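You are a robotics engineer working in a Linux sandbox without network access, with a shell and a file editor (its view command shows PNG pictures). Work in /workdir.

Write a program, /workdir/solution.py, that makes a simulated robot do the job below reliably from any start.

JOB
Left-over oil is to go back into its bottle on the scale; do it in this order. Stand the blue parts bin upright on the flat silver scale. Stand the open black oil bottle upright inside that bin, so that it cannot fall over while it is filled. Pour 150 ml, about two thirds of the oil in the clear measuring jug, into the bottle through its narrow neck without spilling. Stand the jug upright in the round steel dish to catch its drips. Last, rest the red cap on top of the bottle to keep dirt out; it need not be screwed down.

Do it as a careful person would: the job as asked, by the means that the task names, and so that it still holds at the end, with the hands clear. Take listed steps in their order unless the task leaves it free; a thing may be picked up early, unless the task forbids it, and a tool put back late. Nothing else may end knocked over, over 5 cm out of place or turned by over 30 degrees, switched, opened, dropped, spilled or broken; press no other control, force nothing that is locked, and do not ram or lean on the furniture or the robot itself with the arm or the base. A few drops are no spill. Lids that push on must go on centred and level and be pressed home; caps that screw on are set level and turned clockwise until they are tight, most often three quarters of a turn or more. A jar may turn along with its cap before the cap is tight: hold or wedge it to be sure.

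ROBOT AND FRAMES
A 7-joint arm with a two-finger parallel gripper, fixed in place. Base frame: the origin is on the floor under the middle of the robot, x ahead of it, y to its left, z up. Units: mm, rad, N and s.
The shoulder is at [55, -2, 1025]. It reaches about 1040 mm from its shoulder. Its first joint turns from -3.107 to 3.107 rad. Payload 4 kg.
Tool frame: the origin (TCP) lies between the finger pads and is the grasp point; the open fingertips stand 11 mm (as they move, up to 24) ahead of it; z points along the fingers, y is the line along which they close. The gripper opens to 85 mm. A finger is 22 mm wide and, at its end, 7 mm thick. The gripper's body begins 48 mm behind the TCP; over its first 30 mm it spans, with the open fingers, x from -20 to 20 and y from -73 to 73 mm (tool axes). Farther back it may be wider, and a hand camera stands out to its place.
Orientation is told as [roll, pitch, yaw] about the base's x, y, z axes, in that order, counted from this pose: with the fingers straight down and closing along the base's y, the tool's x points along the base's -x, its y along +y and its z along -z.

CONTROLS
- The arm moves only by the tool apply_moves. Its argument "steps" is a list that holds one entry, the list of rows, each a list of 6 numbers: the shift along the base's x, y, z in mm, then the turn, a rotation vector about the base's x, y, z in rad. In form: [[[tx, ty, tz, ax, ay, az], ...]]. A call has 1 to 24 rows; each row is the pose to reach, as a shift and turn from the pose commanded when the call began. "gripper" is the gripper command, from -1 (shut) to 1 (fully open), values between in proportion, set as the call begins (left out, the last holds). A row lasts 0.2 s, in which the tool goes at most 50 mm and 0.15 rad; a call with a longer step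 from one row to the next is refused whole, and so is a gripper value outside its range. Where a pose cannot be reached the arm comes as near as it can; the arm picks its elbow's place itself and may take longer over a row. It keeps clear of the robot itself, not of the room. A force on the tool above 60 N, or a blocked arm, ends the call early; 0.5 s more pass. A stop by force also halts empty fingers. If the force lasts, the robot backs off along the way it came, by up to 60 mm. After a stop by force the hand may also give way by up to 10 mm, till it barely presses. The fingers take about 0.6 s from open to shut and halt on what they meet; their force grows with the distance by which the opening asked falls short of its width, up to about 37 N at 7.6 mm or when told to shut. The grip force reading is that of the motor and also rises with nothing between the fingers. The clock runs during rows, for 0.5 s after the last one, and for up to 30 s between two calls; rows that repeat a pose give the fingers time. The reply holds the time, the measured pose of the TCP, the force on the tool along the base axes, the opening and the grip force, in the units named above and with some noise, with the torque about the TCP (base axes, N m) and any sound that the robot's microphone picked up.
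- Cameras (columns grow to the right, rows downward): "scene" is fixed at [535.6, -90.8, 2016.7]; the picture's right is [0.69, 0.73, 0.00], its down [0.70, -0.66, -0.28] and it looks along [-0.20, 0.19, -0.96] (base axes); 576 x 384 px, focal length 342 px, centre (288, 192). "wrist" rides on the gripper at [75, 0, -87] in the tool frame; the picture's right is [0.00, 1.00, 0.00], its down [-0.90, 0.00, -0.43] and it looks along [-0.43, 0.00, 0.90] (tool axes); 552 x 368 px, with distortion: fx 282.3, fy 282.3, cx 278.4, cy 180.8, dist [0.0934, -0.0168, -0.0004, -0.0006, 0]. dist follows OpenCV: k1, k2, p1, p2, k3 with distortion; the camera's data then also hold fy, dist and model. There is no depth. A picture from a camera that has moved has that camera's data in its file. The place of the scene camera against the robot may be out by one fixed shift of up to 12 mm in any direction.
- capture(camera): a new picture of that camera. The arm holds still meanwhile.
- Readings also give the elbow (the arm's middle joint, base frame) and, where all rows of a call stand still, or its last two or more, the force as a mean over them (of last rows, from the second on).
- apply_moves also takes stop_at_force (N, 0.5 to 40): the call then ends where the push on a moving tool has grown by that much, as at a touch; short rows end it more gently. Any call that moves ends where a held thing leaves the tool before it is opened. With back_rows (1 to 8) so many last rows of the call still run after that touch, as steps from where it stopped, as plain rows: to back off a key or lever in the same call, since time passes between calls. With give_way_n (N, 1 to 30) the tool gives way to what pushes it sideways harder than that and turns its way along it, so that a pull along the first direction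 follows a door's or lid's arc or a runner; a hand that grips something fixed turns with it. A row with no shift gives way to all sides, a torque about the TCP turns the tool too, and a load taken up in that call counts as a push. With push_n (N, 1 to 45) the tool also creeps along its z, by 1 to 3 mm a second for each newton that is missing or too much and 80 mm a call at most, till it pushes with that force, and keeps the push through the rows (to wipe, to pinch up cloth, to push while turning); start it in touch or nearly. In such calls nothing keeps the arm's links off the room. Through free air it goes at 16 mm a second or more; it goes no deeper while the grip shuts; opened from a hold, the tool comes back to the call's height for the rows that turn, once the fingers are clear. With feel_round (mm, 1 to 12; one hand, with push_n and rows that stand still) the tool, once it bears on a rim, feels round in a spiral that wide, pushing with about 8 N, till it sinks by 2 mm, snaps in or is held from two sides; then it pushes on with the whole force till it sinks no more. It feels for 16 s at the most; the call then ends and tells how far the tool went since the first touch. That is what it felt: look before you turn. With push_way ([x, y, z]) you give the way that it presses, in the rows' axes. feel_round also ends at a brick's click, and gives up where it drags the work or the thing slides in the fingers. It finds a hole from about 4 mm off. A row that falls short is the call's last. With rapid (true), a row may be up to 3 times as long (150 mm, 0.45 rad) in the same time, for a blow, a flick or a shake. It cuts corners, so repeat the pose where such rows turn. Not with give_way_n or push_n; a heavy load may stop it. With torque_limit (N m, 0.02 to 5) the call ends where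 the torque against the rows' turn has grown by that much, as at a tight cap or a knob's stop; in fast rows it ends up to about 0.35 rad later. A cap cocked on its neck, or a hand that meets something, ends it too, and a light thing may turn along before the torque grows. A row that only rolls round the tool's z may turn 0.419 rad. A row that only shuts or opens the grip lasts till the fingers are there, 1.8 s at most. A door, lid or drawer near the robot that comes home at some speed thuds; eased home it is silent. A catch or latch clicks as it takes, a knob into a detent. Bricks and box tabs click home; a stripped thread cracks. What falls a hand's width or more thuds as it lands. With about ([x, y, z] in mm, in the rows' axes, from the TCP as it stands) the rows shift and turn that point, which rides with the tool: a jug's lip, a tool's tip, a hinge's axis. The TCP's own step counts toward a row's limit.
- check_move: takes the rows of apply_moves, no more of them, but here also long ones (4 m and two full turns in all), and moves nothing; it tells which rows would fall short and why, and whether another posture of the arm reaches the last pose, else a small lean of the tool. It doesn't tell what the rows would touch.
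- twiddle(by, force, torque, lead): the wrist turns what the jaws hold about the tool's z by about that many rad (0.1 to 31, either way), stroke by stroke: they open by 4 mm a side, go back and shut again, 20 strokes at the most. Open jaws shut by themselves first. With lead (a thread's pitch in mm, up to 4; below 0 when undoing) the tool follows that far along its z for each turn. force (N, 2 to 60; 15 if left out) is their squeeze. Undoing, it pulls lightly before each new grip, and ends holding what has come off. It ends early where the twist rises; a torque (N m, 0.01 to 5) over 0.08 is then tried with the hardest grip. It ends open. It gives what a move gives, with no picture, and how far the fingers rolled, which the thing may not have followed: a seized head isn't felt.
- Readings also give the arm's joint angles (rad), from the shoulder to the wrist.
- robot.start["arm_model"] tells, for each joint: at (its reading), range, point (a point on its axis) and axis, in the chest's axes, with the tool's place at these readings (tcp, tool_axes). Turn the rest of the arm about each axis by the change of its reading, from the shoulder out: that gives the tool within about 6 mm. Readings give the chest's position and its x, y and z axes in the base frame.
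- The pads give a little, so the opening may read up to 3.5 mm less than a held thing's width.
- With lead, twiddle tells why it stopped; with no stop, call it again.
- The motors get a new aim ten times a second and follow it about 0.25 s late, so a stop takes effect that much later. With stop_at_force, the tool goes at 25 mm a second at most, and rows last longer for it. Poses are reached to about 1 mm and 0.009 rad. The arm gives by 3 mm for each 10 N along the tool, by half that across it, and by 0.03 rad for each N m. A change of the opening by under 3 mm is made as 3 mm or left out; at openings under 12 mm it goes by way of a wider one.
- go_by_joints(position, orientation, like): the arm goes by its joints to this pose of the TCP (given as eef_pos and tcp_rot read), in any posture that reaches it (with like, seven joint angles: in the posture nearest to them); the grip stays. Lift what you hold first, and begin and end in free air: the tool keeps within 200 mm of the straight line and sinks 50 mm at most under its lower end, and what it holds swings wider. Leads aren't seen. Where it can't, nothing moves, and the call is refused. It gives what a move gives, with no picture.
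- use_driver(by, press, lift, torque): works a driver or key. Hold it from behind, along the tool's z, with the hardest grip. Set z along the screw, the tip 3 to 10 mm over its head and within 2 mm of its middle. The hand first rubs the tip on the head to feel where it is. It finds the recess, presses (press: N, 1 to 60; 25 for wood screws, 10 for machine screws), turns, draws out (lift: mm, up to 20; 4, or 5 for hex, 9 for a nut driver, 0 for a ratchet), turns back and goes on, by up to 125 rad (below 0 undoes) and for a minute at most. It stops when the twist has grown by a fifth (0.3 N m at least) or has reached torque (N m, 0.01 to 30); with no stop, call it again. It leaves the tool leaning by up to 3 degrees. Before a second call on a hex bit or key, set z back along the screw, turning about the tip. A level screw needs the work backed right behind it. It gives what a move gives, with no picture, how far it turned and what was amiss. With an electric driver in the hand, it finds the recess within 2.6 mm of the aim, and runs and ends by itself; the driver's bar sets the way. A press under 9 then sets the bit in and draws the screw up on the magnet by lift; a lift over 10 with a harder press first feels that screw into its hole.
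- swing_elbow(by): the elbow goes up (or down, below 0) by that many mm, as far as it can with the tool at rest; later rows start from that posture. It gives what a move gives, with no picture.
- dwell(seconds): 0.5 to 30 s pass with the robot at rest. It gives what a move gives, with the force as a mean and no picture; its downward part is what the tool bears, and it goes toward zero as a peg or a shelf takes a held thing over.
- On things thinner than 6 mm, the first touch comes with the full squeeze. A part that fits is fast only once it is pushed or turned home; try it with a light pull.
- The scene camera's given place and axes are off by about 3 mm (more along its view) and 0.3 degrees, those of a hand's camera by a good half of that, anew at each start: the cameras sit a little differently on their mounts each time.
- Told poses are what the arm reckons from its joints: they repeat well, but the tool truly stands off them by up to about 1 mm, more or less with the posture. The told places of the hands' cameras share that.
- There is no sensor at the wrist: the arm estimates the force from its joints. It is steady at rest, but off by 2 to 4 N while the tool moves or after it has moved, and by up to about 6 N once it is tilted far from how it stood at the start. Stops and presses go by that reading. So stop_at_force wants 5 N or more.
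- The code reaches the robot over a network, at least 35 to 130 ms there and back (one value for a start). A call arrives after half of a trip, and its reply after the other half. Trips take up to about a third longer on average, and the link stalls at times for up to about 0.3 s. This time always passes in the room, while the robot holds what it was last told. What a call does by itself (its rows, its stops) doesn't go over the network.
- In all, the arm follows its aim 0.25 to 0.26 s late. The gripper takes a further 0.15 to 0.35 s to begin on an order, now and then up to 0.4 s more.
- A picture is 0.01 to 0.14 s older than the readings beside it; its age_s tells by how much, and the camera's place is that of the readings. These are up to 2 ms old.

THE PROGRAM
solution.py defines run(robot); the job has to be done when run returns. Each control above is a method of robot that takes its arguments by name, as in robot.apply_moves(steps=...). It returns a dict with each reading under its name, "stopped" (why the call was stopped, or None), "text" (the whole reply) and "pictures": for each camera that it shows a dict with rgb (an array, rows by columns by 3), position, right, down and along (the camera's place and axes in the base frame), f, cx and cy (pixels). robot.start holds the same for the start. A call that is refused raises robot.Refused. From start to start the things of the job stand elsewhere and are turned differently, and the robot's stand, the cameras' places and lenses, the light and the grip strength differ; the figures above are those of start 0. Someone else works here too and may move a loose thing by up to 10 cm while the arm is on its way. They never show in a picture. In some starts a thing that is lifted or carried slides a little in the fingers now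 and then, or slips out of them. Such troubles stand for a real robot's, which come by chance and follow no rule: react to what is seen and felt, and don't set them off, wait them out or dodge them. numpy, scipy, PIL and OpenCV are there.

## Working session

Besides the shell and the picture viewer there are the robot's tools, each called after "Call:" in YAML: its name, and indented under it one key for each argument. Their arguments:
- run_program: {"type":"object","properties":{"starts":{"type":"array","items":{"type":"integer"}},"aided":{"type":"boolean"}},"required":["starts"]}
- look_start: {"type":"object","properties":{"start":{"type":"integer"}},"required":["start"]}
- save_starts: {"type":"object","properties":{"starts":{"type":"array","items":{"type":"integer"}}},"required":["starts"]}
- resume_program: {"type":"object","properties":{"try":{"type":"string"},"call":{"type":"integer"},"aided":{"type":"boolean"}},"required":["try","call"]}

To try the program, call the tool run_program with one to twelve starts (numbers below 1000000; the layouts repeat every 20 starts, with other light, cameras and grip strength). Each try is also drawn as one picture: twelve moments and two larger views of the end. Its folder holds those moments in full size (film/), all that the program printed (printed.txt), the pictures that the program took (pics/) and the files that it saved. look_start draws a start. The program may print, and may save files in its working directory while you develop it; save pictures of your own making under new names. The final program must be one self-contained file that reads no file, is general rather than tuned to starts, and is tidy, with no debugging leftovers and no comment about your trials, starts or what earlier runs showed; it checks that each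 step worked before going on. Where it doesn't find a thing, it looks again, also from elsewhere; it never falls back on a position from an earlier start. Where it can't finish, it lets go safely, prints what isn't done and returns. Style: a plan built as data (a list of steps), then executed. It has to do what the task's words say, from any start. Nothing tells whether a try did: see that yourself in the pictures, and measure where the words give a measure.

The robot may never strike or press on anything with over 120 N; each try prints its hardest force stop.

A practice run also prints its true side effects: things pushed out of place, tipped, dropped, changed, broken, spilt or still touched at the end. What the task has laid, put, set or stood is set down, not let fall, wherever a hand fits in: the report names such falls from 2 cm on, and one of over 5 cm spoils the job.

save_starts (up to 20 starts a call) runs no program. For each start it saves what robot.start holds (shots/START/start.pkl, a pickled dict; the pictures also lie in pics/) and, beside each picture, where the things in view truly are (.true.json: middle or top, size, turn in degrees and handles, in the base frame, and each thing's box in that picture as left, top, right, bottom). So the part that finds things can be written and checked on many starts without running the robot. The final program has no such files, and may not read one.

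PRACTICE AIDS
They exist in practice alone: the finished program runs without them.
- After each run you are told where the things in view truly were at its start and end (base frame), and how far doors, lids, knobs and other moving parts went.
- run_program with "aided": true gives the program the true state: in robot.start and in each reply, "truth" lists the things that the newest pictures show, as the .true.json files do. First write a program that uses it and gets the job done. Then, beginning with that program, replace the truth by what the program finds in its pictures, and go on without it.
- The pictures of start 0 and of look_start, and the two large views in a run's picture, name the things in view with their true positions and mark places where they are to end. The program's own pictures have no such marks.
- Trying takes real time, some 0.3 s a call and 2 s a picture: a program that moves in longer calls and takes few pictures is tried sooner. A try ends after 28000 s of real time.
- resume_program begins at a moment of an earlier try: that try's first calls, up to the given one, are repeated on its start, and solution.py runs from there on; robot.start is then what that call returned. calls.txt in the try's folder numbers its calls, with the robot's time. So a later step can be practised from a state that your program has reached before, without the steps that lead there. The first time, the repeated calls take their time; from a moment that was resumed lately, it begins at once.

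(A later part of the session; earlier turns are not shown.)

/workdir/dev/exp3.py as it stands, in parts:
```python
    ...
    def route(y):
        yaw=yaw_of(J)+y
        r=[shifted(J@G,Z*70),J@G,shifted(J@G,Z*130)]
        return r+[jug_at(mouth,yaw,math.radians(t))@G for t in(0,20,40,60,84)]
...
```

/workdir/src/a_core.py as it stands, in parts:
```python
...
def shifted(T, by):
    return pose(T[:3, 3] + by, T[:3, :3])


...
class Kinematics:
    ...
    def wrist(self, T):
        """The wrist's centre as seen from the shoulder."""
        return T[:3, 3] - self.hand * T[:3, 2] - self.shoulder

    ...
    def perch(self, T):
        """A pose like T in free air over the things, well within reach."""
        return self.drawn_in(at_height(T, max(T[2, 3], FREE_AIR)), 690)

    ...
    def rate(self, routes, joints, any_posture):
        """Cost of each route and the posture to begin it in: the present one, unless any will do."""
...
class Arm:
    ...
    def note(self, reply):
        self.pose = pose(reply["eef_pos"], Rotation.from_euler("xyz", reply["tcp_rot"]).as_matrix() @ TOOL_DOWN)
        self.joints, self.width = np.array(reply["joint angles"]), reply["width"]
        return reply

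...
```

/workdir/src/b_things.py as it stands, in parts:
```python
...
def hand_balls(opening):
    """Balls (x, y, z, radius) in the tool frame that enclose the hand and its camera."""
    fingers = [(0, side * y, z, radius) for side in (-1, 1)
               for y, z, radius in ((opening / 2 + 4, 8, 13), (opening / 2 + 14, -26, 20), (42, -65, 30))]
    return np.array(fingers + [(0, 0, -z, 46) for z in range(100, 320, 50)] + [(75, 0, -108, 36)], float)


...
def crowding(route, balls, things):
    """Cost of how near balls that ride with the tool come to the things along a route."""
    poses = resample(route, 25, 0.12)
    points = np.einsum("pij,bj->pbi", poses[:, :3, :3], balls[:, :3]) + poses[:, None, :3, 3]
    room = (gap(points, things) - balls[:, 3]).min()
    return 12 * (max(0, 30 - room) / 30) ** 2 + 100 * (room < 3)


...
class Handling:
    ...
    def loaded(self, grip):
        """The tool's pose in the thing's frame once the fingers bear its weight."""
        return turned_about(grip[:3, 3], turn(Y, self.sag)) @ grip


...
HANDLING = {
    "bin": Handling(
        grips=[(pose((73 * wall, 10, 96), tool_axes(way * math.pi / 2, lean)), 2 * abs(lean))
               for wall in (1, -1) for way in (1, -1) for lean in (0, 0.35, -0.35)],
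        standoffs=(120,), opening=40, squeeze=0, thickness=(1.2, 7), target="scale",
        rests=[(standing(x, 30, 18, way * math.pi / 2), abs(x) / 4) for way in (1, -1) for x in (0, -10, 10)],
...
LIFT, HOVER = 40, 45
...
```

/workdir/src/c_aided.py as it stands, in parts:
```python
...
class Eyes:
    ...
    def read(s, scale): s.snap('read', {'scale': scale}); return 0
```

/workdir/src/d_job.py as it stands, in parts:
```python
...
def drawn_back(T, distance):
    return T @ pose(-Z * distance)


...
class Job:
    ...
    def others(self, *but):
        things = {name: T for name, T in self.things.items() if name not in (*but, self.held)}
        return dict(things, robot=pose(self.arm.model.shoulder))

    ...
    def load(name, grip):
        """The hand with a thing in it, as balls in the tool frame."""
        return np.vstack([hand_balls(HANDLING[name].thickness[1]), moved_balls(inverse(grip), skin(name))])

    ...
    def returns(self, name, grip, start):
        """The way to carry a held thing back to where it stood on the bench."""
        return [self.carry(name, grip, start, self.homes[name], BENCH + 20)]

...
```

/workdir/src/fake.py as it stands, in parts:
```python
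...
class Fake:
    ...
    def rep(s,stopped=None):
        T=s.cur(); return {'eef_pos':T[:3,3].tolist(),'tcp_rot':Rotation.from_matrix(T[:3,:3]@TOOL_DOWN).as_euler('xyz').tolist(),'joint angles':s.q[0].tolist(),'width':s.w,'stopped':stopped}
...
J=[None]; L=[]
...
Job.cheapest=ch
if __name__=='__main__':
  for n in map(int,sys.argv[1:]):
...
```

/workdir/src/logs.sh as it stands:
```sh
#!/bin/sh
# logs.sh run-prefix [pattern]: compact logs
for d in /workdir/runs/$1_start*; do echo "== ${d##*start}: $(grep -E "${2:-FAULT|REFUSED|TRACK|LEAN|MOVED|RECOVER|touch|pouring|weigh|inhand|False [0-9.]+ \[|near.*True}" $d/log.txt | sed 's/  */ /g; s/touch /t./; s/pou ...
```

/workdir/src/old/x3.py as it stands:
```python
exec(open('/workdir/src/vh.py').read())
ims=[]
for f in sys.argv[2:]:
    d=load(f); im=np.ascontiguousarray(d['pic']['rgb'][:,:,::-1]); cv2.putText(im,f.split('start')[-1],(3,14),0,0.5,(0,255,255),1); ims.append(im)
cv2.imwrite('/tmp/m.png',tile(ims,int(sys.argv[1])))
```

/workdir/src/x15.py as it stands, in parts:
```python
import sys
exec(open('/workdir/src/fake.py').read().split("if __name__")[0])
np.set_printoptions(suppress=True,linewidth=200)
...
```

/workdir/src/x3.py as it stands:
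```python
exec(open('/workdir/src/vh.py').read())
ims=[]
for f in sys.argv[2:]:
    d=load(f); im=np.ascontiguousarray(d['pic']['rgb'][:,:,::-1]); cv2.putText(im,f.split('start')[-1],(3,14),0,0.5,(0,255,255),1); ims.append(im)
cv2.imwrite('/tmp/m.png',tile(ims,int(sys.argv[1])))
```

Call:
run_program:
  starts: [159,153,155,141]
  aided: true

```text
start 159: the program ran to its end; ended at 791 s after 343 calls; force stops 0; side effects: none; picture: runs/028_start159/film.png
truly, at the start (base frame, mm): parts bin middle [247.0, 488.0, 922.0], turned -45.0 degrees; kitchen scale pan top [416.0, 359.0, 878.0], turned -45.0 degrees; motor oil bottle middle [502.0, 177.0, 971.0], turned -45.0 degrees; tub top [247.0, 488.0, 864.0], turned -45.0 degrees; measuring jug middle [668.0, 82.0, 932.0], turned -45.0 degrees; dish top [792.0, -71.0, 874.0], turned -45.0 degrees; lid middle [622.0, 269.0, 871.0], turned -45.0 degrees; kitchen scale tare button middle [381.0, 247.0, 879.0], slid to -0.0 (shut 0.0, open 2.0)
truly, at the end (base frame, mm): parts bin middle [417.0, 377.0, 940.0], turned -136.0 degrees; motor oil bottle middle [417.0, 378.0, 993.0], turned -46.0 degrees; measuring jug middle [792.0, -79.0, 946.0], turned -80.0 degrees; dish top [792.0, -71.0, 874.0], turned -45.0 degrees; lid middle [417.0, 378.0, 1100.0], turned -35.0 degrees; kitchen scale middle [403.0, 346.0, 869.0], turned -45.0 degrees; kitchen scale tare button middle [381.0, 247.0, 879.0], slid to -0.0 (shut 0.0, open 2.0); worn shaft seal middle [623.0, 599.0, 912.0], turned -45.0 degrees
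truly, parts that move: kitchen scale tare button slides from 0 (shut) to 2 (open) mm: -0 at the start, -0 to -0 on the way, -0 at the end; shaft seal box lid turns from 0 (shut) to 150 (open) degrees: -0 at the start, -0 to -0 on the way, -0 at the end; repair kit box lid turns from 0 (shut) to 150 (open) degrees: -0 at the start, -0 to -0 on the way, -0 at the end; bearing box lid turns from 0 (shut) to 150 (open) degrees: -0 at the start, -0 to -0 on the way, -0 at the end; upper puller jaw turns from -6 (shut) to 28 (open) degrees: 21 at the start, 21 to 21 on the way, 21 at the end; front puller jaw turns from -6 (shut) to 28 (open) degrees: -0.3 at the start, -0.3 to -0.3 on the way, -0.3 at the end; puller spindle slides from -60 (shut) to 2 (open) mm: 0 at the start, 0 to 0 on the way, 0 at the end; puller screw turns from -14400 (shut) to 480 (open) degrees: -0 at the start, -0 to -0 on the way, -0 at the end
Could not yet stand the bin on the scale: the arm stopped: stopped in row 3: the held thing left the tool; the commanded pose is now the measured one.
Poured 156 ml by the scale.
All steps are done.

start 153: the program ran to its end; ended at 188 s after 81 calls; force stops 0; side effects: none; picture: runs/028_start153/film.png
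truly, at the start (base frame, mm): parts bin middle [141.0, 523.0, 922.0], turned -45.0 degrees; kitchen scale pan top [310.0, 395.0, 878.0], turned -45.0 degrees; motor oil bottle middle [396.0, 212.0, 971.0], turned -45.0 degrees; tub top [141.0, 523.0, 864.0], turned -45.0 degrees; measuring jug middle [562.0, 117.0, 932.0], turned -45.0 degrees; dish top [686.0, -35.0, 874.0], turned -45.0 degrees; lid middle [516.0, 304.0, 871.0], turned -45.0 degrees; kitchen scale tare button middle [275.0, 282.0, 879.0], slid to -0.0 (shut 0.0, open 2.0); steel parts dish middle [686.0, -35.0, 881.0], turned -45.0 degrees; kitchen scale middle [297.0, 382.0, 869.0], turned -45.0 degrees
truly, at the end (base frame, mm): parts bin middle [351.0, 498.0, 940.0], turned -121.0 degrees; kitchen scale pan top [310.0, 395.0, 878.0], turned -45.0 degrees; motor oil bottle middle [396.0, 212.0, 971.0], turned -45.0 degrees; tub top [343.0, 490.0, 882.0], turned -121.0 degrees; measuring jug middle [562.0, 117.0, 932.0], turned -45.0 degrees; dish top [686.0, -35.0, 874.0], turned -45.0 degrees; lid middle [516.0, 304.0, 871.0], turned -45.0 degrees; kitchen scale middle [297.0, 382.0, 869.0], turned -45.0 degrees; worn shaft seal middle [517.0, 635.0, 912.0], turned -45.0 degrees; pump impeller middle [517.0, 635.0, 904.0], turned -45.0 degrees; shaft seal box lid middle [626.0, 626.0, 992.0], turned to -0.0 degrees (shut 0.0, open 150.0); kitchen scale tare button middle [275.0, 282.0, 879.0], slid to -0.0 (shut 0.0, open 2.0); shaft seal box middle [628.0, 628.0, 967.0], turned -54.0 degrees; repair kit box lid middle [651.0, 595.0, 940.0], turned to -0.0 degrees (shut 0.0, open 150.0); bearing box lid middle [673.0, 570.0, 957.0], turned to -0.0 degrees (shut 0.0, open 150.0); bearing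 box middle [674.0, 572.0, 949.0], turned -47.0 degrees
truly, parts that move: kitchen scale tare button slides from 0 (shut) to 2 (open) mm: -0 at the start, -0 to -0 on the way, -0 at the end; shaft seal box lid turns from 0 (shut) to 150 (open) degrees: -0 at the start, -0 to -0 on the way, -0 at the end; repair kit box lid turns from 0 (shut) to 150 (open) degrees: -0 at the start, -0 to -0 on the way, -0 at the end; bearing box lid turns from 0 (shut) to 150 (open) degrees: -0 at the start, -0 to -0 on the way, -0 at the end
Could not yet stand the bin on the scale: its check failed.
Could not yet stand the bin on the scale: found no way to take the bin.
Could not yet stand the bin on the scale: found no way to take the bin.
Could not yet stand the bin on the scale: found no way to take the bin.
Could not yet stand the bin on the scale: found no way to take the bin.
Could not yet stand the bin on the scale: found no way to take the bin.
Poured 0 ml by the scale.
Not done: stand the bin on the scale; stand the bottle in the bin; pour 150 ml of oil into the bottle; stand the jug in the dish; rest the cap on the bottle.

start 155: the program ran to its end; ended at 842 s after 364 calls; force stops 0; side effects: none; picture: runs/028_start155/film.png
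truly, at the start (base frame, mm): parts bin middle [247.0, 417.0, 922.0], turned -45.0 degrees; kitchen scale pan top [416.0, 288.0, 878.0], turned -45.0 degrees; motor oil bottle middle [502.0, 106.0, 971.0], turned -45.0 degrees; tub top [247.0, 417.0, 864.0], turned -45.0 degrees; measuring jug middle [668.0, 11.0, 932.0], turned -45.0 degrees; dish top [792.0, -141.0, 874.0], turned -45.0 degrees; lid middle [622.0, 198.0, 871.0], turned -45.0 degrees; kitchen scale tare button middle [381.0, 176.0, 879.0], slid to -0.0 (shut 0.0, open 2.0); steel parts dish middle [792.0, -141.0, 881.0], turned -45.0 degrees; kitchen scale middle [403.0, 276.0, 869.0], turned -45.0 degrees
truly, at the end (base frame, mm): parts bin middle [419.0, 302.0, 940.0], turned -135.0 degrees; motor oil bottle middle [423.0, 301.0, 993.0], turned -46.0 degrees; measuring jug middle [797.0, -154.0, 946.0], turned -80.0 degrees; dish top [792.0, -141.0, 874.0], turned -45.0 degrees; lid middle [423.0, 301.0, 1100.0], turned -55.0 degrees; kitchen scale middle [403.0, 276.0, 869.0], turned -45.0 degrees; kitchen scale tare button middle [380.0, 176.0, 879.0], slid to -0.0 (shut 0.0, open 2.0); worn shaft seal middle [623.0, 529.0, 912.0], turned -45.0 degrees
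truly, parts that move: kitchen scale tare button slides from 0 (shut) to 2 (open) mm: -0 at the start, -0 to -0 on the way, -0 at the end; shaft seal box lid turns from 0 (shut) to 150 (open) degrees: -0 at the start, -0 to -0 on the way, -0 at the end; repair kit box lid turns from 0 (shut) to 150 (open) degrees: -0 at the start, -0 to -0 on the way, -0 at the end; bearing box lid turns from 0 (shut) to 150 (open) degrees: -0 at the start, -0 to -0 on the way, -0 at the end; upper puller jaw turns from -6 (shut) to 28 (open) degrees: 21 at the start, 21 to 21 on the way, 21 at the end; front puller jaw turns from -6 (shut) to 28 (open) degrees: -0.3 at the start, -0.3 to -0.3 on the way, -0.3 at the end; puller spindle slides from -60 (shut) to 2 (open) mm: 0 at the start, 0 to 0 on the way, 0 at the end; puller screw turns from -14400 (shut) to 480 (open) degrees: -0 at the start, -0 to -0 on the way, -0 at the end
Could not yet stand the bin on the scale: could not read the scale.
Poured 154 ml by the scale.
All steps are done.

start 141: the program ran to its end; ended at 990 s after 481 calls; force stops 0; side effects: none; picture: runs/028_start141/film.png
truly, at the start (base frame, mm): parts bin middle [177.0, 629.0, 922.0], turned -45.0 degrees; kitchen scale pan top [345.0, 501.0, 878.0], turned -45.0 degrees; motor oil bottle middle [431.0, 318.0, 971.0], turned -45.0 degrees; tub top [177.0, 629.0, 864.0], turned -45.0 degrees; measuring jug middle [597.0, 223.0, 932.0], turned -45.0 degrees; dish top [721.0, 71.0, 874.0], turned -45.0 degrees; lid middle [552.0, 410.0, 871.0], turned -45.0 degrees; steel parts dish middle [721.0, 71.0, 881.0], turned -45.0 degrees
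truly, at the end (base frame, mm): parts bin middle [346.0, 516.0, 940.0], turned -135.0 degrees; motor oil bottle middle [344.0, 521.0, 993.0], turned -46.0 degrees; measuring jug middle [732.0, 65.0, 946.0], turned -38.0 degrees; dish top [721.0, 71.0, 874.0], turned -45.0 degrees; lid middle [344.0, 521.0, 1100.0], turned -46.0 degrees; kitchen scale middle [332.0, 488.0, 869.0], turned -45.0 degrees; kitchen scale tare button middle [310.0, 388.0, 879.0], slid to -0.0 (shut 0.0, open 2.0); worn shaft seal middle [552.0, 741.0, 912.0], turned -45.0 degrees
truly, parts that move: kitchen scale tare button slides from 0 (shut) to 2 (open) mm: -0 at the start, -0 to 1.1 on the way, -0 at the end; front puller jaw turns from -6 (shut) to 28 (open) degrees: -0.3 at the start, -0.3 to -0.3 on the way, -0.3 at the end; puller spindle slides from -60 (shut) to 2 (open) mm: 0 at the start, 0 to 0 on the way, 0 at the end; bearing box lid turns from 0 (shut) to 150 (open) degrees: -0 at the start, -0 to -0 on the way, -0 at the end; repair kit box lid turns from 0 (shut) to 150 (open) degrees: -0 at the start, -0 to -0 on the way, -0 at the end; ratchet lever turns from -25 (shut) to 25 (open) degrees: -25 at the start, -25 to -25 on the way, -25 at the end
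Could not yet stand the bin on the scale: could not read the scale.
Could not yet stand the jug in the dish: the dish does not seem to be where it was.
Could not yet rest the cap on the bottle: the cap did not go home.
Poured 154 ml by the scale.
All steps are done.
```

```bash
cd /workdir/src; ./logs.sh 028; for n in 153 155 141; do echo "=== $n"; cat ../runs/028_start$n/log.txt | head -22 | tr '\n' ';' | sed 's/  */ /g'; echo; done; tail -n 48 ../runs/028_start141/log.txt | grep -v touch | tr '\n' ';' | sed 's/  */ /g'; python3 x3.py 3 ../runs/028_start153/p0[78]*.pkl ../runs/028_start153/p09*.pkl ../runs/028_start155/p0[89]*.pkl ../runs/028_start141/p08*.pkl
```

```text
== 141: FAULT scale [-51. -7. 0.];t.bin 3.7;RECOVER bin 2.7 [361. 546. 1014.];t.bin 0.1;t.bin 1.0;W342 ;t.bottle 0.8;W881 ;FAULT dish [77. 7. 0.];t.jug -2.2;P[1. 3. -0.] 69;t.jug 0.2;W942 69.0;t.jug 0.0;P[1. 2. -0.] 77;t.jug 0.1;W1021 76.7;RECOVER jug 10.1 [754. 167. 1148.];t.jug 2.1;TRACK 50 [('dish', '[2.6 6.9 0. ] 0.0')];t.jug 1.8;t.cap 15.2;t.cap 15.1;t.cap 14.0;t.cap 14.9;t.cap 15.5;t.cap 14.9;t.cap 15.2;t.cap 15.0;t.cap 15.3;t.cap 14.9;t.cap 14.8;t.cap 15.4;t.cap 15.3;t.cap 15.1;t.cap 15.1;t.cap 15.1;t.cap 15.1;t.cap 15.1;t.cap 15.1;t.cap 15.0;t.cap 15.1;t.cap 15.2;t.cap 15.1;t.cap 14.8;t.cap 15.1;t.cap 15.1;t.cap 15.2;t.cap 15.1;t.cap 15.1;t.cap 15.3;t.cap 15.2;RECOVER cap 39.7 [348. 518. 1131.];t.cap 0.1;t.cap 0.4;
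== 153: FAULT scale [34. 87. 0.];t.bin 1.9;look 9 bin True 0.7 [-7.2 -6.5 18.6] 0.2 LEAN;look 10 bin True 0.73 [-7.3 -6.5 18.8] 0.0 LEAN;look 11 bin True 0.74 [-10.1 -11.2 19. ] 0.1 LEAN;look 12 bin True 0.77 [-10.1 -11.3 19.1] 0.1 LEAN;look 13 bin True 0.72 [-7.1 -6.4 18.4] 0.1 LEAN;look 14 bin True 0.73 [-7.3 -6.7 18.7] 0.1 LEAN;look 15 bin True 0.79 [-10.2 -11.4 18.8] 0.0 LEAN;look 16 bin True 0.78 [-9.8 -11.2 19.2] 0.1 LEAN;look 17 bin True 0.71 [-7.2 -6.2 18.4] 0.2 LEAN;look 18 bin True 0.72 [-7.1 -6.2 18.6] 0.1 LEAN;look 19 bin True 0.78 [-10.2 -11.7 19.3] -0.0 LEAN;
== 155: FAULT scale [-46. 14. 0.];t.bin 11.9;RECOVER bin 2.8 [317. 274. 1013.];t.bin 41.1;look 21 bin True 0.73 [-4.6 2.7 4.5] 0.5 LEAN;t.bin 4.6;W342 ;t.bottle 7.5;W880 ;FAULT dish [-67. 64. 0.];t.jug 8.5;P[-1. 0. 2.] 69;t.jug 15.0;W944 69.0;RECOVER jug 9.9 [602. 190. 1240.];t.jug 2.7;t.jug 3.4;P[0. -1. 1.] 77;t.jug -0.3;W1020 76.3;t.jug 8.8;t.cap -1.0;
== 159: FAULT scale [-53. 13. 0.];RECOVER bin 0.0 [202. 546. 1024.];RECOVER bin 2.7 [203. 550. 997.];t.bin 2.1;t.bin 2.2;W342 ;t.bottle 4.2;W876 ;FAULT dish [41. 73. 0.];t.jug 0.3;P[-2. 2. 1.] 69;t.jug -0.2;W935 69.0;t.jug 25.6;RECOVER jug 10.0 [619. 317. 1241.];t.jug 5.9;TRACK 41 [('dish', '[-6.8 -1.4 0. ] 0.0')];t.jug -0.1;P[-1. -2. -4.] 77;t.jug 5.9;W1018 77.0;t.jug 22.7;t.cap -2.2;
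=== 153
look 3 scale True 0.87 [2.4 0.5 0. ] -0.0 ;look 4 scale True 0.88 [-0.4 -4. 0. ] -0.0 ;pinpoint scale [-0.3 -0.9 0. ] -0.0;look 5 bin True 0.73 [ 2.2 -1.8 0. ] 0.1 ;look 6 bin True 0.71 [-0.2 2.2 0. ] 0.2 ;pinpoint bin [-0.2 -0.5 0. ] 0.1;near 7 bin 0.58;FAULT scale [34. 87. 0.];touch bin 1.9;look 9 bin True 0.7 [-7.2 -6.5 18.6] 0.2 LEAN;look 10 bin True 0.73 [-7.3 -6.5 18.8] 0.0 LEAN;look 11 bin True 0.74 [-10.1 -11.2 19. ] 0.1 LEAN;pinpoint bin [-10. -8. 18.8] 0.0;look 12 bin True 0.77 [-10.1 -11.3 19.1] 0.1 LEAN;look 13 bin True 0.72 [-7.1 -6.4 18.4] 0.1 LEAN;pinpoint bin [-10. -8. 19.1] 0.1;look 14 bin True 0.73 [-7.3 -6.7 18.7] 0.1 LEAN;look 15 bin True 0.79 [-10.2 -11.4 18.8] 0.0 LEAN;pinpoint bin [-10.1 -8.2 18.7] 0.1;look 16 bin True 0.78 [ -9.8 -11.2 19.2] 0.1 LEAN;look 17 bin True 0.71 [-7.2 -6.2 18.4] 0.2 LEAN;pinpoint bin [-10. -7.9 19.2] 0.1;
=== 155
look 3 scale True 0.88 [-1.1 1.2 0. ] 0.1 ;look 4 scale True 0.87 [-0.5 -0.9 0. ] 0.2 ;pinpoint scale [-0.2 0.3 0. ] 0.1;look 5 bin True 0.72 [-1.2 -0.3 0. ] 0.3 ;look 6 bin True 0.67 [ 0.8 -0.3 0. ] 0.3 ;pinpoint bin [-0.2 0.7 0. ] 0.3;near 7 bin 0.61;FAULT scale [-46. 14. 0.];touch bin 11.9;look 9 bin True 0.73 [-1.5 -1.2 0. ] -0.1 ;ocr 10 0.39 1.11 644;ocr 11 0.43 1.15 644;ocr 12 0.33 1.03 444;ocr 13 0.36 1.12 444;look 14 bin True 0.72 [-0.5 -1.6 0. ] -0.2 ;look 15 bin True 0.64 [-2.4 -0. 0. ] -0.1 ;pinpoint bin [-1. -0.3 0. ] -0.2;near 16 bin 0.61;RECOVER bin 2.8 [ 317. 274. 1013.];touch bin 41.1;look 19 scale True 0.87 [-1.4 -0.3 0. ] -0.2 ;look 19 scale True 0.87 [-1.4 -0.3 0. ] -0.2 ;
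=== 141
look 3 scale True 0.87 [ 1.7 -1.6 0. ] -0.2 ;look 4 scale True 0.88 [-1.1 2.1 0. ] -0.2 ;pinpoint scale [-0.8 -0.5 0. ] -0.2;look 5 bin True 0.77 [-1.9 1.9 0. ] -0.0 ;look 6 bin True 0.74 [0.8 0. 0. ] 0.0 ;pinpoint bin [-1.5 -0.4 0. ] -0.0;near 7 bin 0.58;FAULT scale [-51. -7. 0.];touch bin 3.7;look 9 bin True 0.72 [-1.4 1.3 1. ] -0.0 ;ocr 10 0.19 1.03 7775;ocr 11 0.33 1.11 477;ocr 12 0.36 1.01 7111;ocr 13 0.31 1.02 112;look 14 bin True 0.75 [-2. 1.3 1. ] -0.2 ;look 15 bin True 0.72 [ 0.8 -0.8 1. ] 0.1 ;pinpoint bin [-1.2 -0.6 1. ] -0.2;near 16 bin 0.54;RECOVER bin 2.7 [ 361. 546. 1014.];touch bin 0.1;look 19 scale True 0.88 [ 1.4 -0.5 0. ] -0.2 ;look 19 scale True 0.88 [ 1.4 -0.5 0. ] -0.2 ;
look 62 cap True 0.98 [-0.2 -1.1 0. ] 0.0 ;look 63 cap True 0.98 [-1. 2.2 0. ] 0.0 ;pinpoint cap [-2.2 0.1 0. ] 0.0;near 64 cap 0.99;near 65 cap 0.96;RECOVER cap 39.7 [ 348. 518. 1131.];look 68 bottle True 0.57 [0.6 0.7 0. ] 0.1 ;look 69 bottle True 0.59 [-1.4 1.2 0. ] 0.2 ;pinpoint bottle [-0.9 -0.7 0. ] 0.1;look 70 cap True 0.98 [-0.3 1.9 0. ] 0.0 ;look 71 cap True 0.96 [ 1.2 -2.9 0. ] 0.0 ;pinpoint cap [-1. -0.9 0. ] 0.0;near 72 cap 0.99;near 73 cap 0.97;look 75 cap True 0.99 [ 1.3 -0.1 0.6] 0.0 ;
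```

View /tmp/m.png

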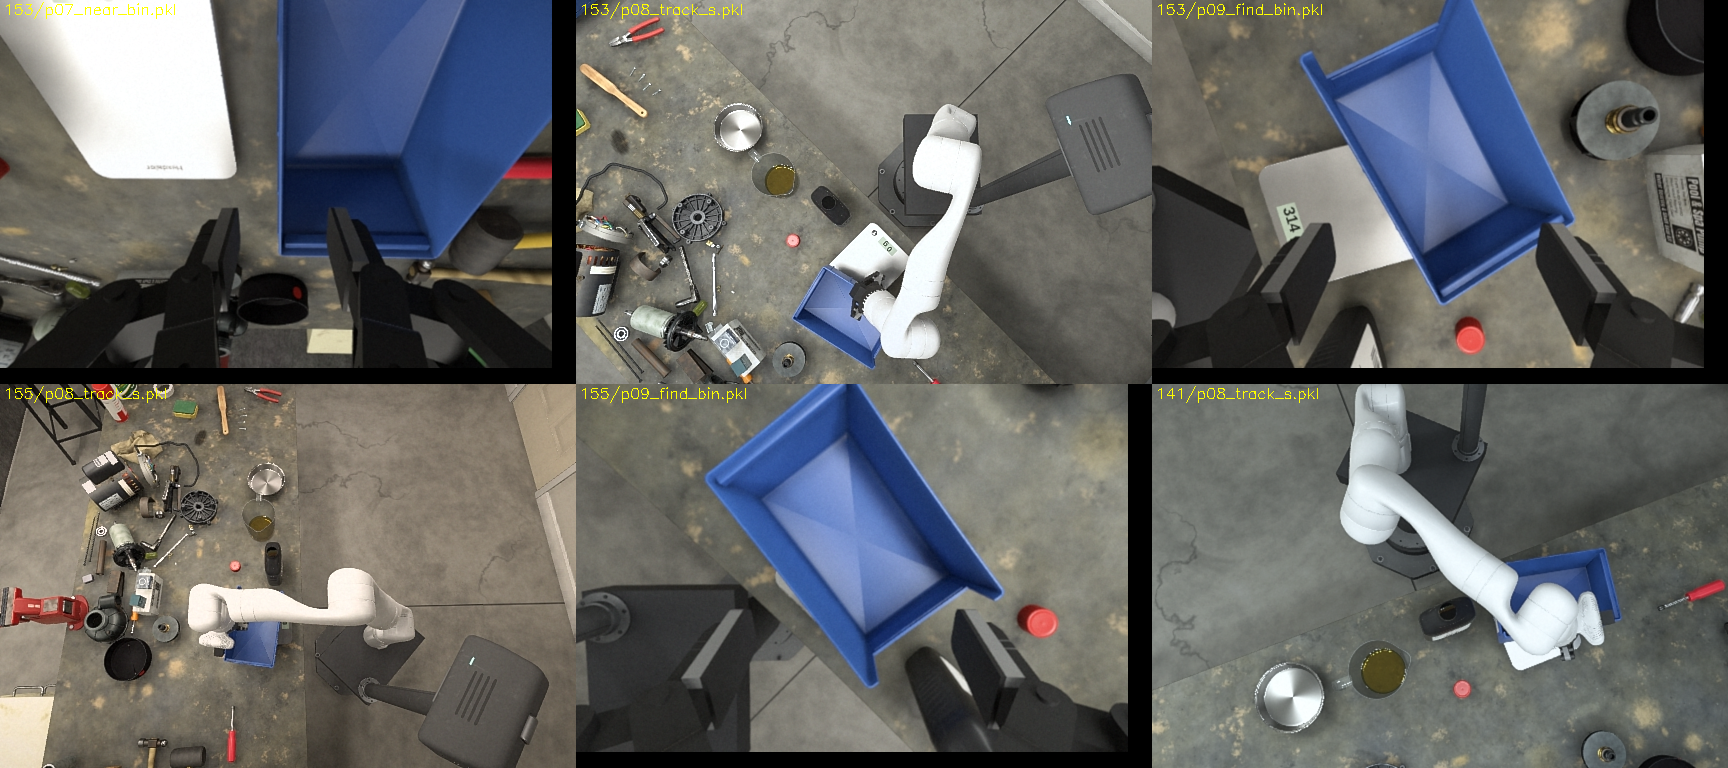

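```bash
cd /workdir/src; export OMP_NUM_THREADS=1; grep -E 'pinpoint|look' ../runs/028_start141/log.txt | tail -n 14 | head -7; cat > x16.py <<'E'
import sys
exec(open('/workdir/src/fake.py').read().split("if __name__")[0])
np.set_printoptions(suppress=True,linewidth=200,precision=2)
d=pickle.load(open('/workdir/runs/028_start153/p12_find_bin.pkl','rb')); F=Fake(13); F.q=d['joints'][None]; j=Job(F); J[0]=j; j.arm.note(F.rep()); j.things=dict(d['scene']); j.homes=dict(F.T)
print(j.things['bin'],j.things['scale'][:3,3],j.homes['bin'][:3,3])
name='bin'; how=HANDLING[name]; start=j.things[name]
for grip,cost in how.grips:
    T=start@grip; hover=drawn_back(T,120); route=[j.arm.model.perch(hover),hover,T]
    o=j.returns(name,how.loaded(grip),shifted(T,Z*LIFT))[0]; balls=j.load(name,grip)
    print(round(crowding(route,hand_balls(40),j.others(name))),round(crowding(route[:2],hand_balls(40),{name:start})),round(o.cost),{k:round(crowding(o.route[1:4],balls,{k:v})) for k,v in j.others(name).items()},round(crowding(o.route[-2:], balls, j.others(name,'scale'))),j.arm.model.rate([route+o.route],j.arm.joints,True)[0])
E
python3 x16.py
```

```text
look 58 jug True 0.55 [0.9 1.5 0. ] 0.3 
look 60 bottle True 0.58 [-1.  2.  0.] 0.2 
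look 61 bottle True 0.5 [ 1.1 -0.3  0. ] 0.0 
pinpoint bottle [-0.6  0.2  0. ] 0.2
look 62 cap True 0.98 [-0.2 -1.1  0. ] 0.0 
look 63 cap True 0.98 [-1.   2.2  0. ] 0.0 
pinpoint cap [-2.2  0.1  0. ] 0.0
[[ -0.51   0.85   0.14 340.98]
 [ -0.84  -0.52   0.12 489.95]
 [  0.18  -0.06   0.98 877.83]
 [  0.     0.     0.     1.  ]] [330.41 468.27 860.  ] [141. 523. 860.]
0 0 1 {'scale': 0, 'bottle': 0, 'jug': 0, 'dish': 0, 'cap': 0, 'robot': 0} 0 [91.]
0 0 1 {'scale': 0, 'bottle': 0, 'jug': 0, 'dish': 0, 'cap': 0, 'robot': 0} 0 [71.75]
0 0 1 {'scale': 0, 'bottle': 0, 'jug': 0, 'dish': 0, 'cap': 0, 'robot': 0} 0 [60.56]
0 0 1 {'scale': 0, 'bottle': 0, 'jug': 0, 'dish': 0, 'cap': 0, 'robot': 0} 0 [91.75]
0 0 1 {'scale': 0, 'bottle': 0, 'jug': 0, 'dish': 0, 'cap': 0, 'robot': 0} 0 [61.3]
0 0 1 {'scale': 0, 'bottle': 0, 'jug': 0, 'dish': 0, 'cap': 0, 'robot': 0} 0 [72.65]
0 0 1 {'scale': 0, 'bottle': 0, 'jug': 0, 'dish': 0, 'cap': 0, 'robot': 0} 0 [924.43]
0 0 1 {'scale': 0, 'bottle': 0, 'jug': 0, 'dish': 0, 'cap': 0, 'robot': 0} 0 [661.57]
0 0 1 {'scale': 0, 'bottle': 0, 'jug': 0, 'dish': 0, 'cap': 0, 'robot': 0} 0 [972.22]
0 0 1 {'scale': 0, 'bottle': 0, 'jug': 0, 'dish': 0, 'cap': 0, 'robot': 0} 0 [924.93]
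0 0 1 {'scale': 0, 'bottle': 0, 'jug': 0, 'dish': 0, 'cap': 0, 'robot': 0} 0 [952.11]
0 0 1 {'scale': 0, 'bottle': 0, 'jug': 0, 'dish': 0, 'cap': 0, 'robot': 0} 0 [768.27]
```

```bash
cd /workdir/src; export OMP_NUM_THREADS=1; cat >> x16.py <<'E'
for grip,cost in how.grips[:1]+how.grips[6:7]:
    T=start@grip; hover=drawn_back(T,120); route=[j.arm.model.perch(hover),hover,T]+j.returns(name,how.loaded(grip),shifted(T,Z*LIFT))[0].route
    for P in route: print(P[:3,3].round(),P[:3,2],round(np.linalg.norm(j.arm.model.wrist(P))),j.arm.model.rate([[P,P]],j.arm.joints,True)[0])
E
python3 x16.py | tail -16
```

```text
[ 295.  378. 1195.] [-0.14 -0.12 -0.98] 690 [99.73]
[ 344.  450. 1102.] [-0.14 -0.12 -0.98] 701 [6.34]
[326. 435. 985.] [-0.14 -0.12 -0.98] 625 [4.1]
[ 326.  435. 1025.] [-0.14 -0.12 -0.98] 643 [4.11]
[ 326.  435. 1032.] [-0.14 -0.12 -0.98] 646 [4.11]
[ 200.  478. 1021.] [ 0.  0. -1.] 585 [4.18]
[ 200.  478. 1021.] [ 0.  0. -1.] 585 [4.18]
[200. 478. 956.] [ 0.  0. -1.] 554 [4.18]
[ 291.  381. 1195.] [-0.14 -0.12 -0.98] 690 [98.76]
[ 418.  573. 1076.] [-0.14 -0.12 -0.98] 813 [757.92]
[400. 558. 958.] [-0.14 -0.12 -0.98] 748 [162.96]
[400. 558. 998.] [-0.14 -0.12 -0.98] 762 [291.55]
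[ 373.  516. 1006.] [-0.14 -0.12 -0.98] 718 [5.33]
[  96.  582. 1021.] [ 0.  0. -1.] 658 [4.24]
[  96.  582. 1021.] [ 0.  0. -1.] 658 [4.24]
[ 96. 582. 956.] [ 0.  0. -1.] 631 [4.23]
```

```bash
cd /workdir/src; ls; wc -l *.py; cat build.sh; cat a_core.py
```

```text
a_core.py
b_things.py
both.sh
build.sh
c_aided.py
c_ocr.py
c_vision.py
c_vision2.py
d_job.py
ev_ocr.py
ev_scene.py
ev_wrist.py
fake.py
logs.sh
ocrdata.py
old
old24
setsigns.py
sub.py
tune.py
tune_ocr.py
vh.py
x1.py
x10.py
x11.py
x12.py
x13.py
x14.py
x15.py
x16.py
x2.py
x3.py
x4.py
x5.py
x6.py
x7.py
x8.py
x9.py
z_dev.py
z_fault.py
   281 a_core.py
   181 b_things.py
    37 c_aided.py
    61 c_ocr.py
   207 c_vision.py
   173 c_vision2.py
   543 d_job.py
    12 ev_ocr.py
    18 ev_scene.py
    17 ev_wrist.py
    48 fake.py
    18 ocrdata.py
     4 setsigns.py
     8 sub.py
    49 tune.py
    24 tune_ocr.py
    27 vh.py
    11 x1.py
    11 x10.py
     6 x11.py
    13 x12.py
    10 x13.py
     8 x14.py
    22 x15.py
    13 x16.py
    10 x2.py
     5 x3.py
    11 x4.py
    13 x5.py
    12 x6.py
    11 x7.py
    13 x8.py
    12 x9.py
    62 z_dev.py
    25 z_fault.py
  1976 total
#!/bin/sh
# build.sh [dev]
cd /workdir/src; cat a_core.py b_things.py c_vision.py c_vision2.py c_ocr.py d_job.py > /workdir/solution.py
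[ "$1" = dev ] && cat z_dev.py >> /workdir/solution.py
python3 -c "import ast;ast.parse(open('/workdir/solution.py').read())"; wc -l /workdir/solution.py
"""Puts left-over oil back into its bottle on the scale. Units: mm, rad, g, s; base frame unless told otherwise."""
import itertools
import math
from dataclasses import dataclass
from typing import Callable, NamedTuple

import cv2
import numpy as np
from scipy import ndimage
from scipy.spatial.transform import Rotation

X, Y, Z = np.eye(3)
TOOL_DOWN = np.diag([-1.0, 1.0, -1.0])
CAMERA_AT = np.array([75.0, 0.0, -87.0])
CAMERA_AXES = np.array([[0.0, 1.0, 0.0], [-0.902, 0.0, -0.432], [-0.432, 0.0, 0.902]])   # right, down, along
MAST = np.array([-60.0, 170.0])
BENCH = 860.0
FREE_AIR = BENCH + 335


class Trouble(Exception):
    """Something did not go as planned."""


# ---------------------------------------------------------------- poses

def unit(v):
    return np.asarray(v, float) / np.linalg.norm(v, axis=-1, keepdims=True)


def turn(axis, angle):
    return Rotation.from_rotvec(np.asarray(axis, float) * angle).as_matrix()


def pose(at=(0, 0, 0), axes=np.eye(3)):
    T = np.eye(4)
    T[:3, :3], T[:3, 3] = axes, at
    return T


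def standing(x, y, z, yaw=0.0):
    return pose((x, y, z), turn(Z, yaw))


def shifted(T, by):
    return pose(T[:3, 3] + by, T[:3, :3])


def at_height(T, z):
    return shifted(T, Z * (z - T[2, 3]))


def turned_about(point, axes):
    return pose(point - axes @ point, axes)


def placed(T, points):
    return np.asarray(points, float) @ T[:3, :3].T + T[:3, 3]


def inverse(T):
    return pose(-T[:3, :3].T @ T[:3, 3], T[:3, :3].T)


def yaw_of(T):
    return math.atan2(T[1, 0], T[0, 0])


def righted(T):
    return standing(*T[:3, 3], yaw_of(T))


def all_round(count):
    return np.arange(count) * 2 * math.pi / count


def difference(A, B):
    """Shift and rotation vector that lead from pose A to pose B."""
    return B[:3, 3] - A[:3, 3], Rotation.from_matrix(B[:3, :3] @ A[:3, :3].T).as_rotvec()


def apart(A, B):
    """Distance and angle between two poses."""
    return np.linalg.norm(difference(A, B), axis=1)


def between(A, B, shares):
    """Poses at the given shares of the straight way from A to B."""
    shift, spin = difference(A, B)
    poses = np.tile(A, (len(shares), 1, 1))
    poses[:, :3, 3] += np.outer(shares, shift)
    poses[:, :3, :3] = Rotation.from_rotvec(np.outer(shares, spin)).as_matrix() @ A[:3, :3]
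    return poses


def resample(route, step, step_angle):
    """Poses along a route, no more than the given steps apart."""
    poses = [route[0]]
    for A, B in zip(route, route[1:]):
        count = max(1, math.ceil(max(apart(A, B) / (step, step_angle))))
        poses.extend(between(A, B, np.arange(1, count + 1) / count))
    return np.array(poses)


def tool_axes(heading, lean=0.0):
    """Fingers down, the camera on the side `heading`, the fingers leaning towards that side by `lean`."""
    return turn(Z, heading + math.pi) @ turn(Y, lean) @ TOOL_DOWN


# ---------------------------------------------------------------- the arm

class Kinematics:
    """The arm's geometry, used to choose grips and postures that keep a whole move in reach."""

    def __init__(self, start):
        model = start["arm_model"]
        origin, axes = np.array(start["chest position"]), np.array(start["chest axes"]).T
        self.zero = np.array(model["at"])
        self.low, self.high = np.array(model["range"]).T
        self.points = np.array(model["point"]) @ axes.T + origin
        self.axes = unit(np.array(model["axis"]) @ axes.T)
        self.tool = pose(axes @ model["tcp"] + origin,
                         Rotation.from_matrix(axes @ np.array(model["tool_axes"]).T).as_matrix())
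        self.skew = [np.cross(np.eye(3), a) for a in self.axes]
        self.shoulder = np.append(self.points[0, :2], self.points[1, 2])
        self.hand = np.linalg.norm(self.tool[:3, 3] - self.points[5])
        self.refused = []     # postures to which the robot found no way from where it is

    def forward(self, q):
        """Tool place, tool axes, joint places and joint axes for many postures at once."""
        R, t = np.tile(np.eye(3), (len(q), 1, 1)), np.zeros((len(q), 3))
        points, axes = [], []
        for j, K in enumerate(self.skew):
            points.append(R @ self.points[j] + t)
            axes.append(R @ self.axes[j])
            angle = (q[:, j] - self.zero[j])[:, None, None]
            R = R @ (np.eye(3) + np.sin(angle) * K + (1 - np.cos(angle)) * (K @ K))
            t = points[-1] - R @ self.points[j]
        return R @ self.tool[:3, 3] + t, R @ self.tool[:3, :3], np.stack(points, 1), np.stack(axes, 1)

    def track(self, q, goals, rounds):
        """Least joint motion towards the goals, as the arm itself moves; gives postures and their cost."""
        for left in range(rounds, -1, -1):
            at, R, points, axes = self.forward(q)
            error = np.hstack([(goals[:, :3, 3] - at) / 300,
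                               Rotation.from_matrix(goals[:, :3, :3] @ R.transpose(0, 2, 1)).as_rotvec()])
            J = np.concatenate([np.cross(axes, at[:, None] - points) / 300, axes], 2)
            mobility = J.transpose(0, 2, 1) @ J
            if left:
                step = (J @ np.linalg.solve(mobility + 1e-3 * np.eye(6), error[..., None]))[..., 0]
                step /= np.maximum(1, np.abs(step).max(1, keepdims=True) / 0.4)
                q = np.clip(q + step, self.low, self.high)
        singular = np.maximum(0, 1 - np.sqrt(np.abs(np.linalg.eigvalsh(mobility)[:, 0])) / 0.16)
        miss = np.maximum(0, np.linalg.norm(error, axis=1) - 0.004)
        return q, self.strain(q, points, at) + 12 * singular ** 2 + 1000 * miss

    def strain(self, q, points, at):
        """Cost of coming near joint limits, the upper arm, the things on the bench, or the mast."""
        margin = np.minimum(q - self.low, self.high - q)
        cost = 6 * (np.maximum(0, np.array([.4, .4, .4, .35, .4, .3, .4]) - margin) ** 2).sum(1) / 0.16
        upper_arm = np.linspace(points[:, 1], points[:, 3], 3)
        cost += 6 * (np.maximum(0, 290 - np.linalg.norm(upper_arm - at, axis=2).min(0)) / 50) ** 2
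        cost += 3 * (np.maximum(0, BENCH + 400 - points[:, 3, 2]) / 100) ** 2
        return cost + self.near_mast(points, at) + 0.05 * q[:, 2] ** 2

    @staticmethod
    def near_mast(points, at):
        corners = [points[:, 1], points[:, 3], points[:, 5], at]
        links = np.vstack([np.linspace(a, b, 5)[1:] for a, b in zip(corners, corners[1:])])
        return 6 * (np.maximum(0, 165 - np.linalg.norm(links[1:, :, :2] - MAST, axis=2).min(0)) / 45) ** 2

    def wrist(self, T):
        """The wrist's centre as seen from the shoulder."""
        return T[:3, 3] - self.hand * T[:3, 2] - self.shoulder

    def seeds(self, T):
        side = math.atan2(*self.wrist(T)[1::-1])
        return [[side + 0.7 * swing, 0.45, swing, 1.4, 0.0, 1.2, roll]
                for swing in (-1.3, -0.65, 0.0, 0.65, 1.3) for roll in (-1.6, 1.6)]

    def drawn_in(self, T, reach):
        """Pose T, shifted on its level towards the robot till the wrist is within `reach` of the shoulder."""
        wrist = self.wrist(T)
        out, most = np.linalg.norm(wrist[:2]), math.sqrt(max(reach ** 2 - wrist[2] ** 2, 150 ** 2))
        return shifted(T, -wrist * (1, 1, 0) * max(0, 1 - most / out))

    def perch(self, T):
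        """A pose like T in free air over the things, well within reach."""
        return self.drawn_in(at_height(T, max(T[2, 3], FREE_AIR)), 690)

    def swing(self, joints, q):
        """Cost of going by the joints to each posture: for the way's length, its dip, and passing the mast."""
        way = joints + np.linspace(0, 1, 11)[1:-1, None, None] * (q - joints)
        at, R, points, _ = self.forward(way.reshape(-1, 7))
        lowest = np.min([at, at + R @ CAMERA_AT - 20, points[:, 5] - 40], 0)[:, 2].reshape(9, -1).min(0)
        cost = 0.3 * np.abs(q - joints).max(1) + np.clip((FREE_AIR - 30 - lowest) / 8, 0, 4)
        cost += np.minimum(self.near_mast(points, at).reshape(9, -1).max(0), 15)
        return cost + sum(20 * (np.abs(q - posture).max(1) < 0.8) for posture in self.refused)

    def rate(self, routes, joints, any_posture):
        """Cost of each route and the posture to begin it in: the present one, unless any will do."""
        paths = [resample(route, 50, 0.15) for route in routes]
        owners = [(i, seed) for i, path in enumerate(paths) for seed in [joints] + self.seeds(path[0]) * any_posture]
        which, q = np.array([i for i, _ in owners]), np.array([seed for _, seed in owners], float)
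        first, worst = self.track(q, np.array([path[0] for path in paths])[which], 25)
        worst *= any_posture
        q, total, longest = first, np.zeros(len(q)), max(map(len, paths))
        for k in range(1, longest):
            moved, cost = self.track(q, np.array([path[min(k, len(path) - 1)] for path in paths])[which], 3)
            cost += 10 * np.maximum(0, np.abs(moved - q).max(1) - 0.35)
            q, worst, total = moved, np.maximum(worst, cost), total + cost
        cost = worst + 0.2 * total / longest + any_posture * self.swing(joints, first)
        best = [min(np.flatnonzero(which == i), key=cost.__getitem__) for i in range(len(routes))]
        return cost[best], first[best]


class Arm:
    """The robot's controls in terms of tool poses."""

    def __init__(self, robot):
        self.robot = robot
        self.model = Kinematics(robot.start)
        self.note(robot.start)

    def note(self, reply):
        self.pose = pose(reply["eef_pos"], Rotation.from_euler("xyz", reply["tcp_rot"]).as_matrix() @ TOOL_DOWN)
        self.joints, self.width = np.array(reply["joint angles"]), reply["width"]
        return reply

    def play(self, poses, **options):
        """Runs through poses, one a row; gives the reason if the arm stopped early."""
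        for part in np.array_split(np.array(poses), math.ceil(len(poses) / 24)):
            rows = [np.concatenate(difference(self.pose, T)).tolist() for T in part]
            reply = self.note(self.robot.apply_moves(steps=[rows], **options))
            if reply["stopped"]:
                return reply["stopped"]
            if max(apart(self.pose, part[-1]) / (8, 0.06)) > 1:
                raise Trouble("the arm fell short of a pose")
        return None

    def follow(self, poses, **options):
        stopped = self.play(poses, **options)
        if stopped:
            raise Trouble(f"the arm stopped: {stopped}")

    def move(self, *route, speed=160.0, rate=0.5, **options):
        """Moves along a route (mm/s, rad/s), easing in and out of each leg."""
        for goal in resample([self.pose, *route], 4.5 * speed, 4.5 * rate)[1:]:
            if max(apart(self.pose, goal) / (0.5, 0.004)) > 1:
                count = min(24, math.ceil(max(apart(self.pose, goal) / (speed, rate)) / 0.2 + 1))
                share = np.arange(1, count + 1) / count
                self.follow(between(self.pose, goal, share - 0.05 * np.sin(2 * math.pi * share)), **options)

    def jump(self, T, posture):
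        """Goes by the joints to a pose in free air, in the given posture; tells whether there was a way."""
        angles = Rotation.from_matrix(T[:3, :3] @ TOOL_DOWN).as_euler("xyz")
        try:
            reply = self.robot.go_by_joints(position=T[:3, 3].tolist(), orientation=angles.tolist(),
                                            like=posture.tolist())
        except self.robot.Refused:
            self.model.refused.append(posture)
            return False
        self.model.refused.clear()
        if self.note(reply)["stopped"]:
            raise Trouble(f"the arm stopped: {reply['stopped']}")
        return True

    def grip(self, width):
        self.note(self.robot.apply_moves(steps=[[[0.0] * 6] * 5], gripper=float(np.clip(width / 42.5 - 1, -1, 1))))

    def touch_down(self, depth):
        """Sinks slowly by at most `depth` and tells whether something was met."""
        count = min(24, math.ceil(depth / 2.4))
        way = between(self.pose, shifted(self.pose, -Z * depth), np.arange(1, count + 1) / count)
        return bool(self.play(way, stop_at_force=6.0))

    def wait(self, seconds):
        self.note(self.robot.dwell(seconds=seconds))

    def capture(self, camera):
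        return self.robot.capture(camera=camera)["pictures"][camera]
```

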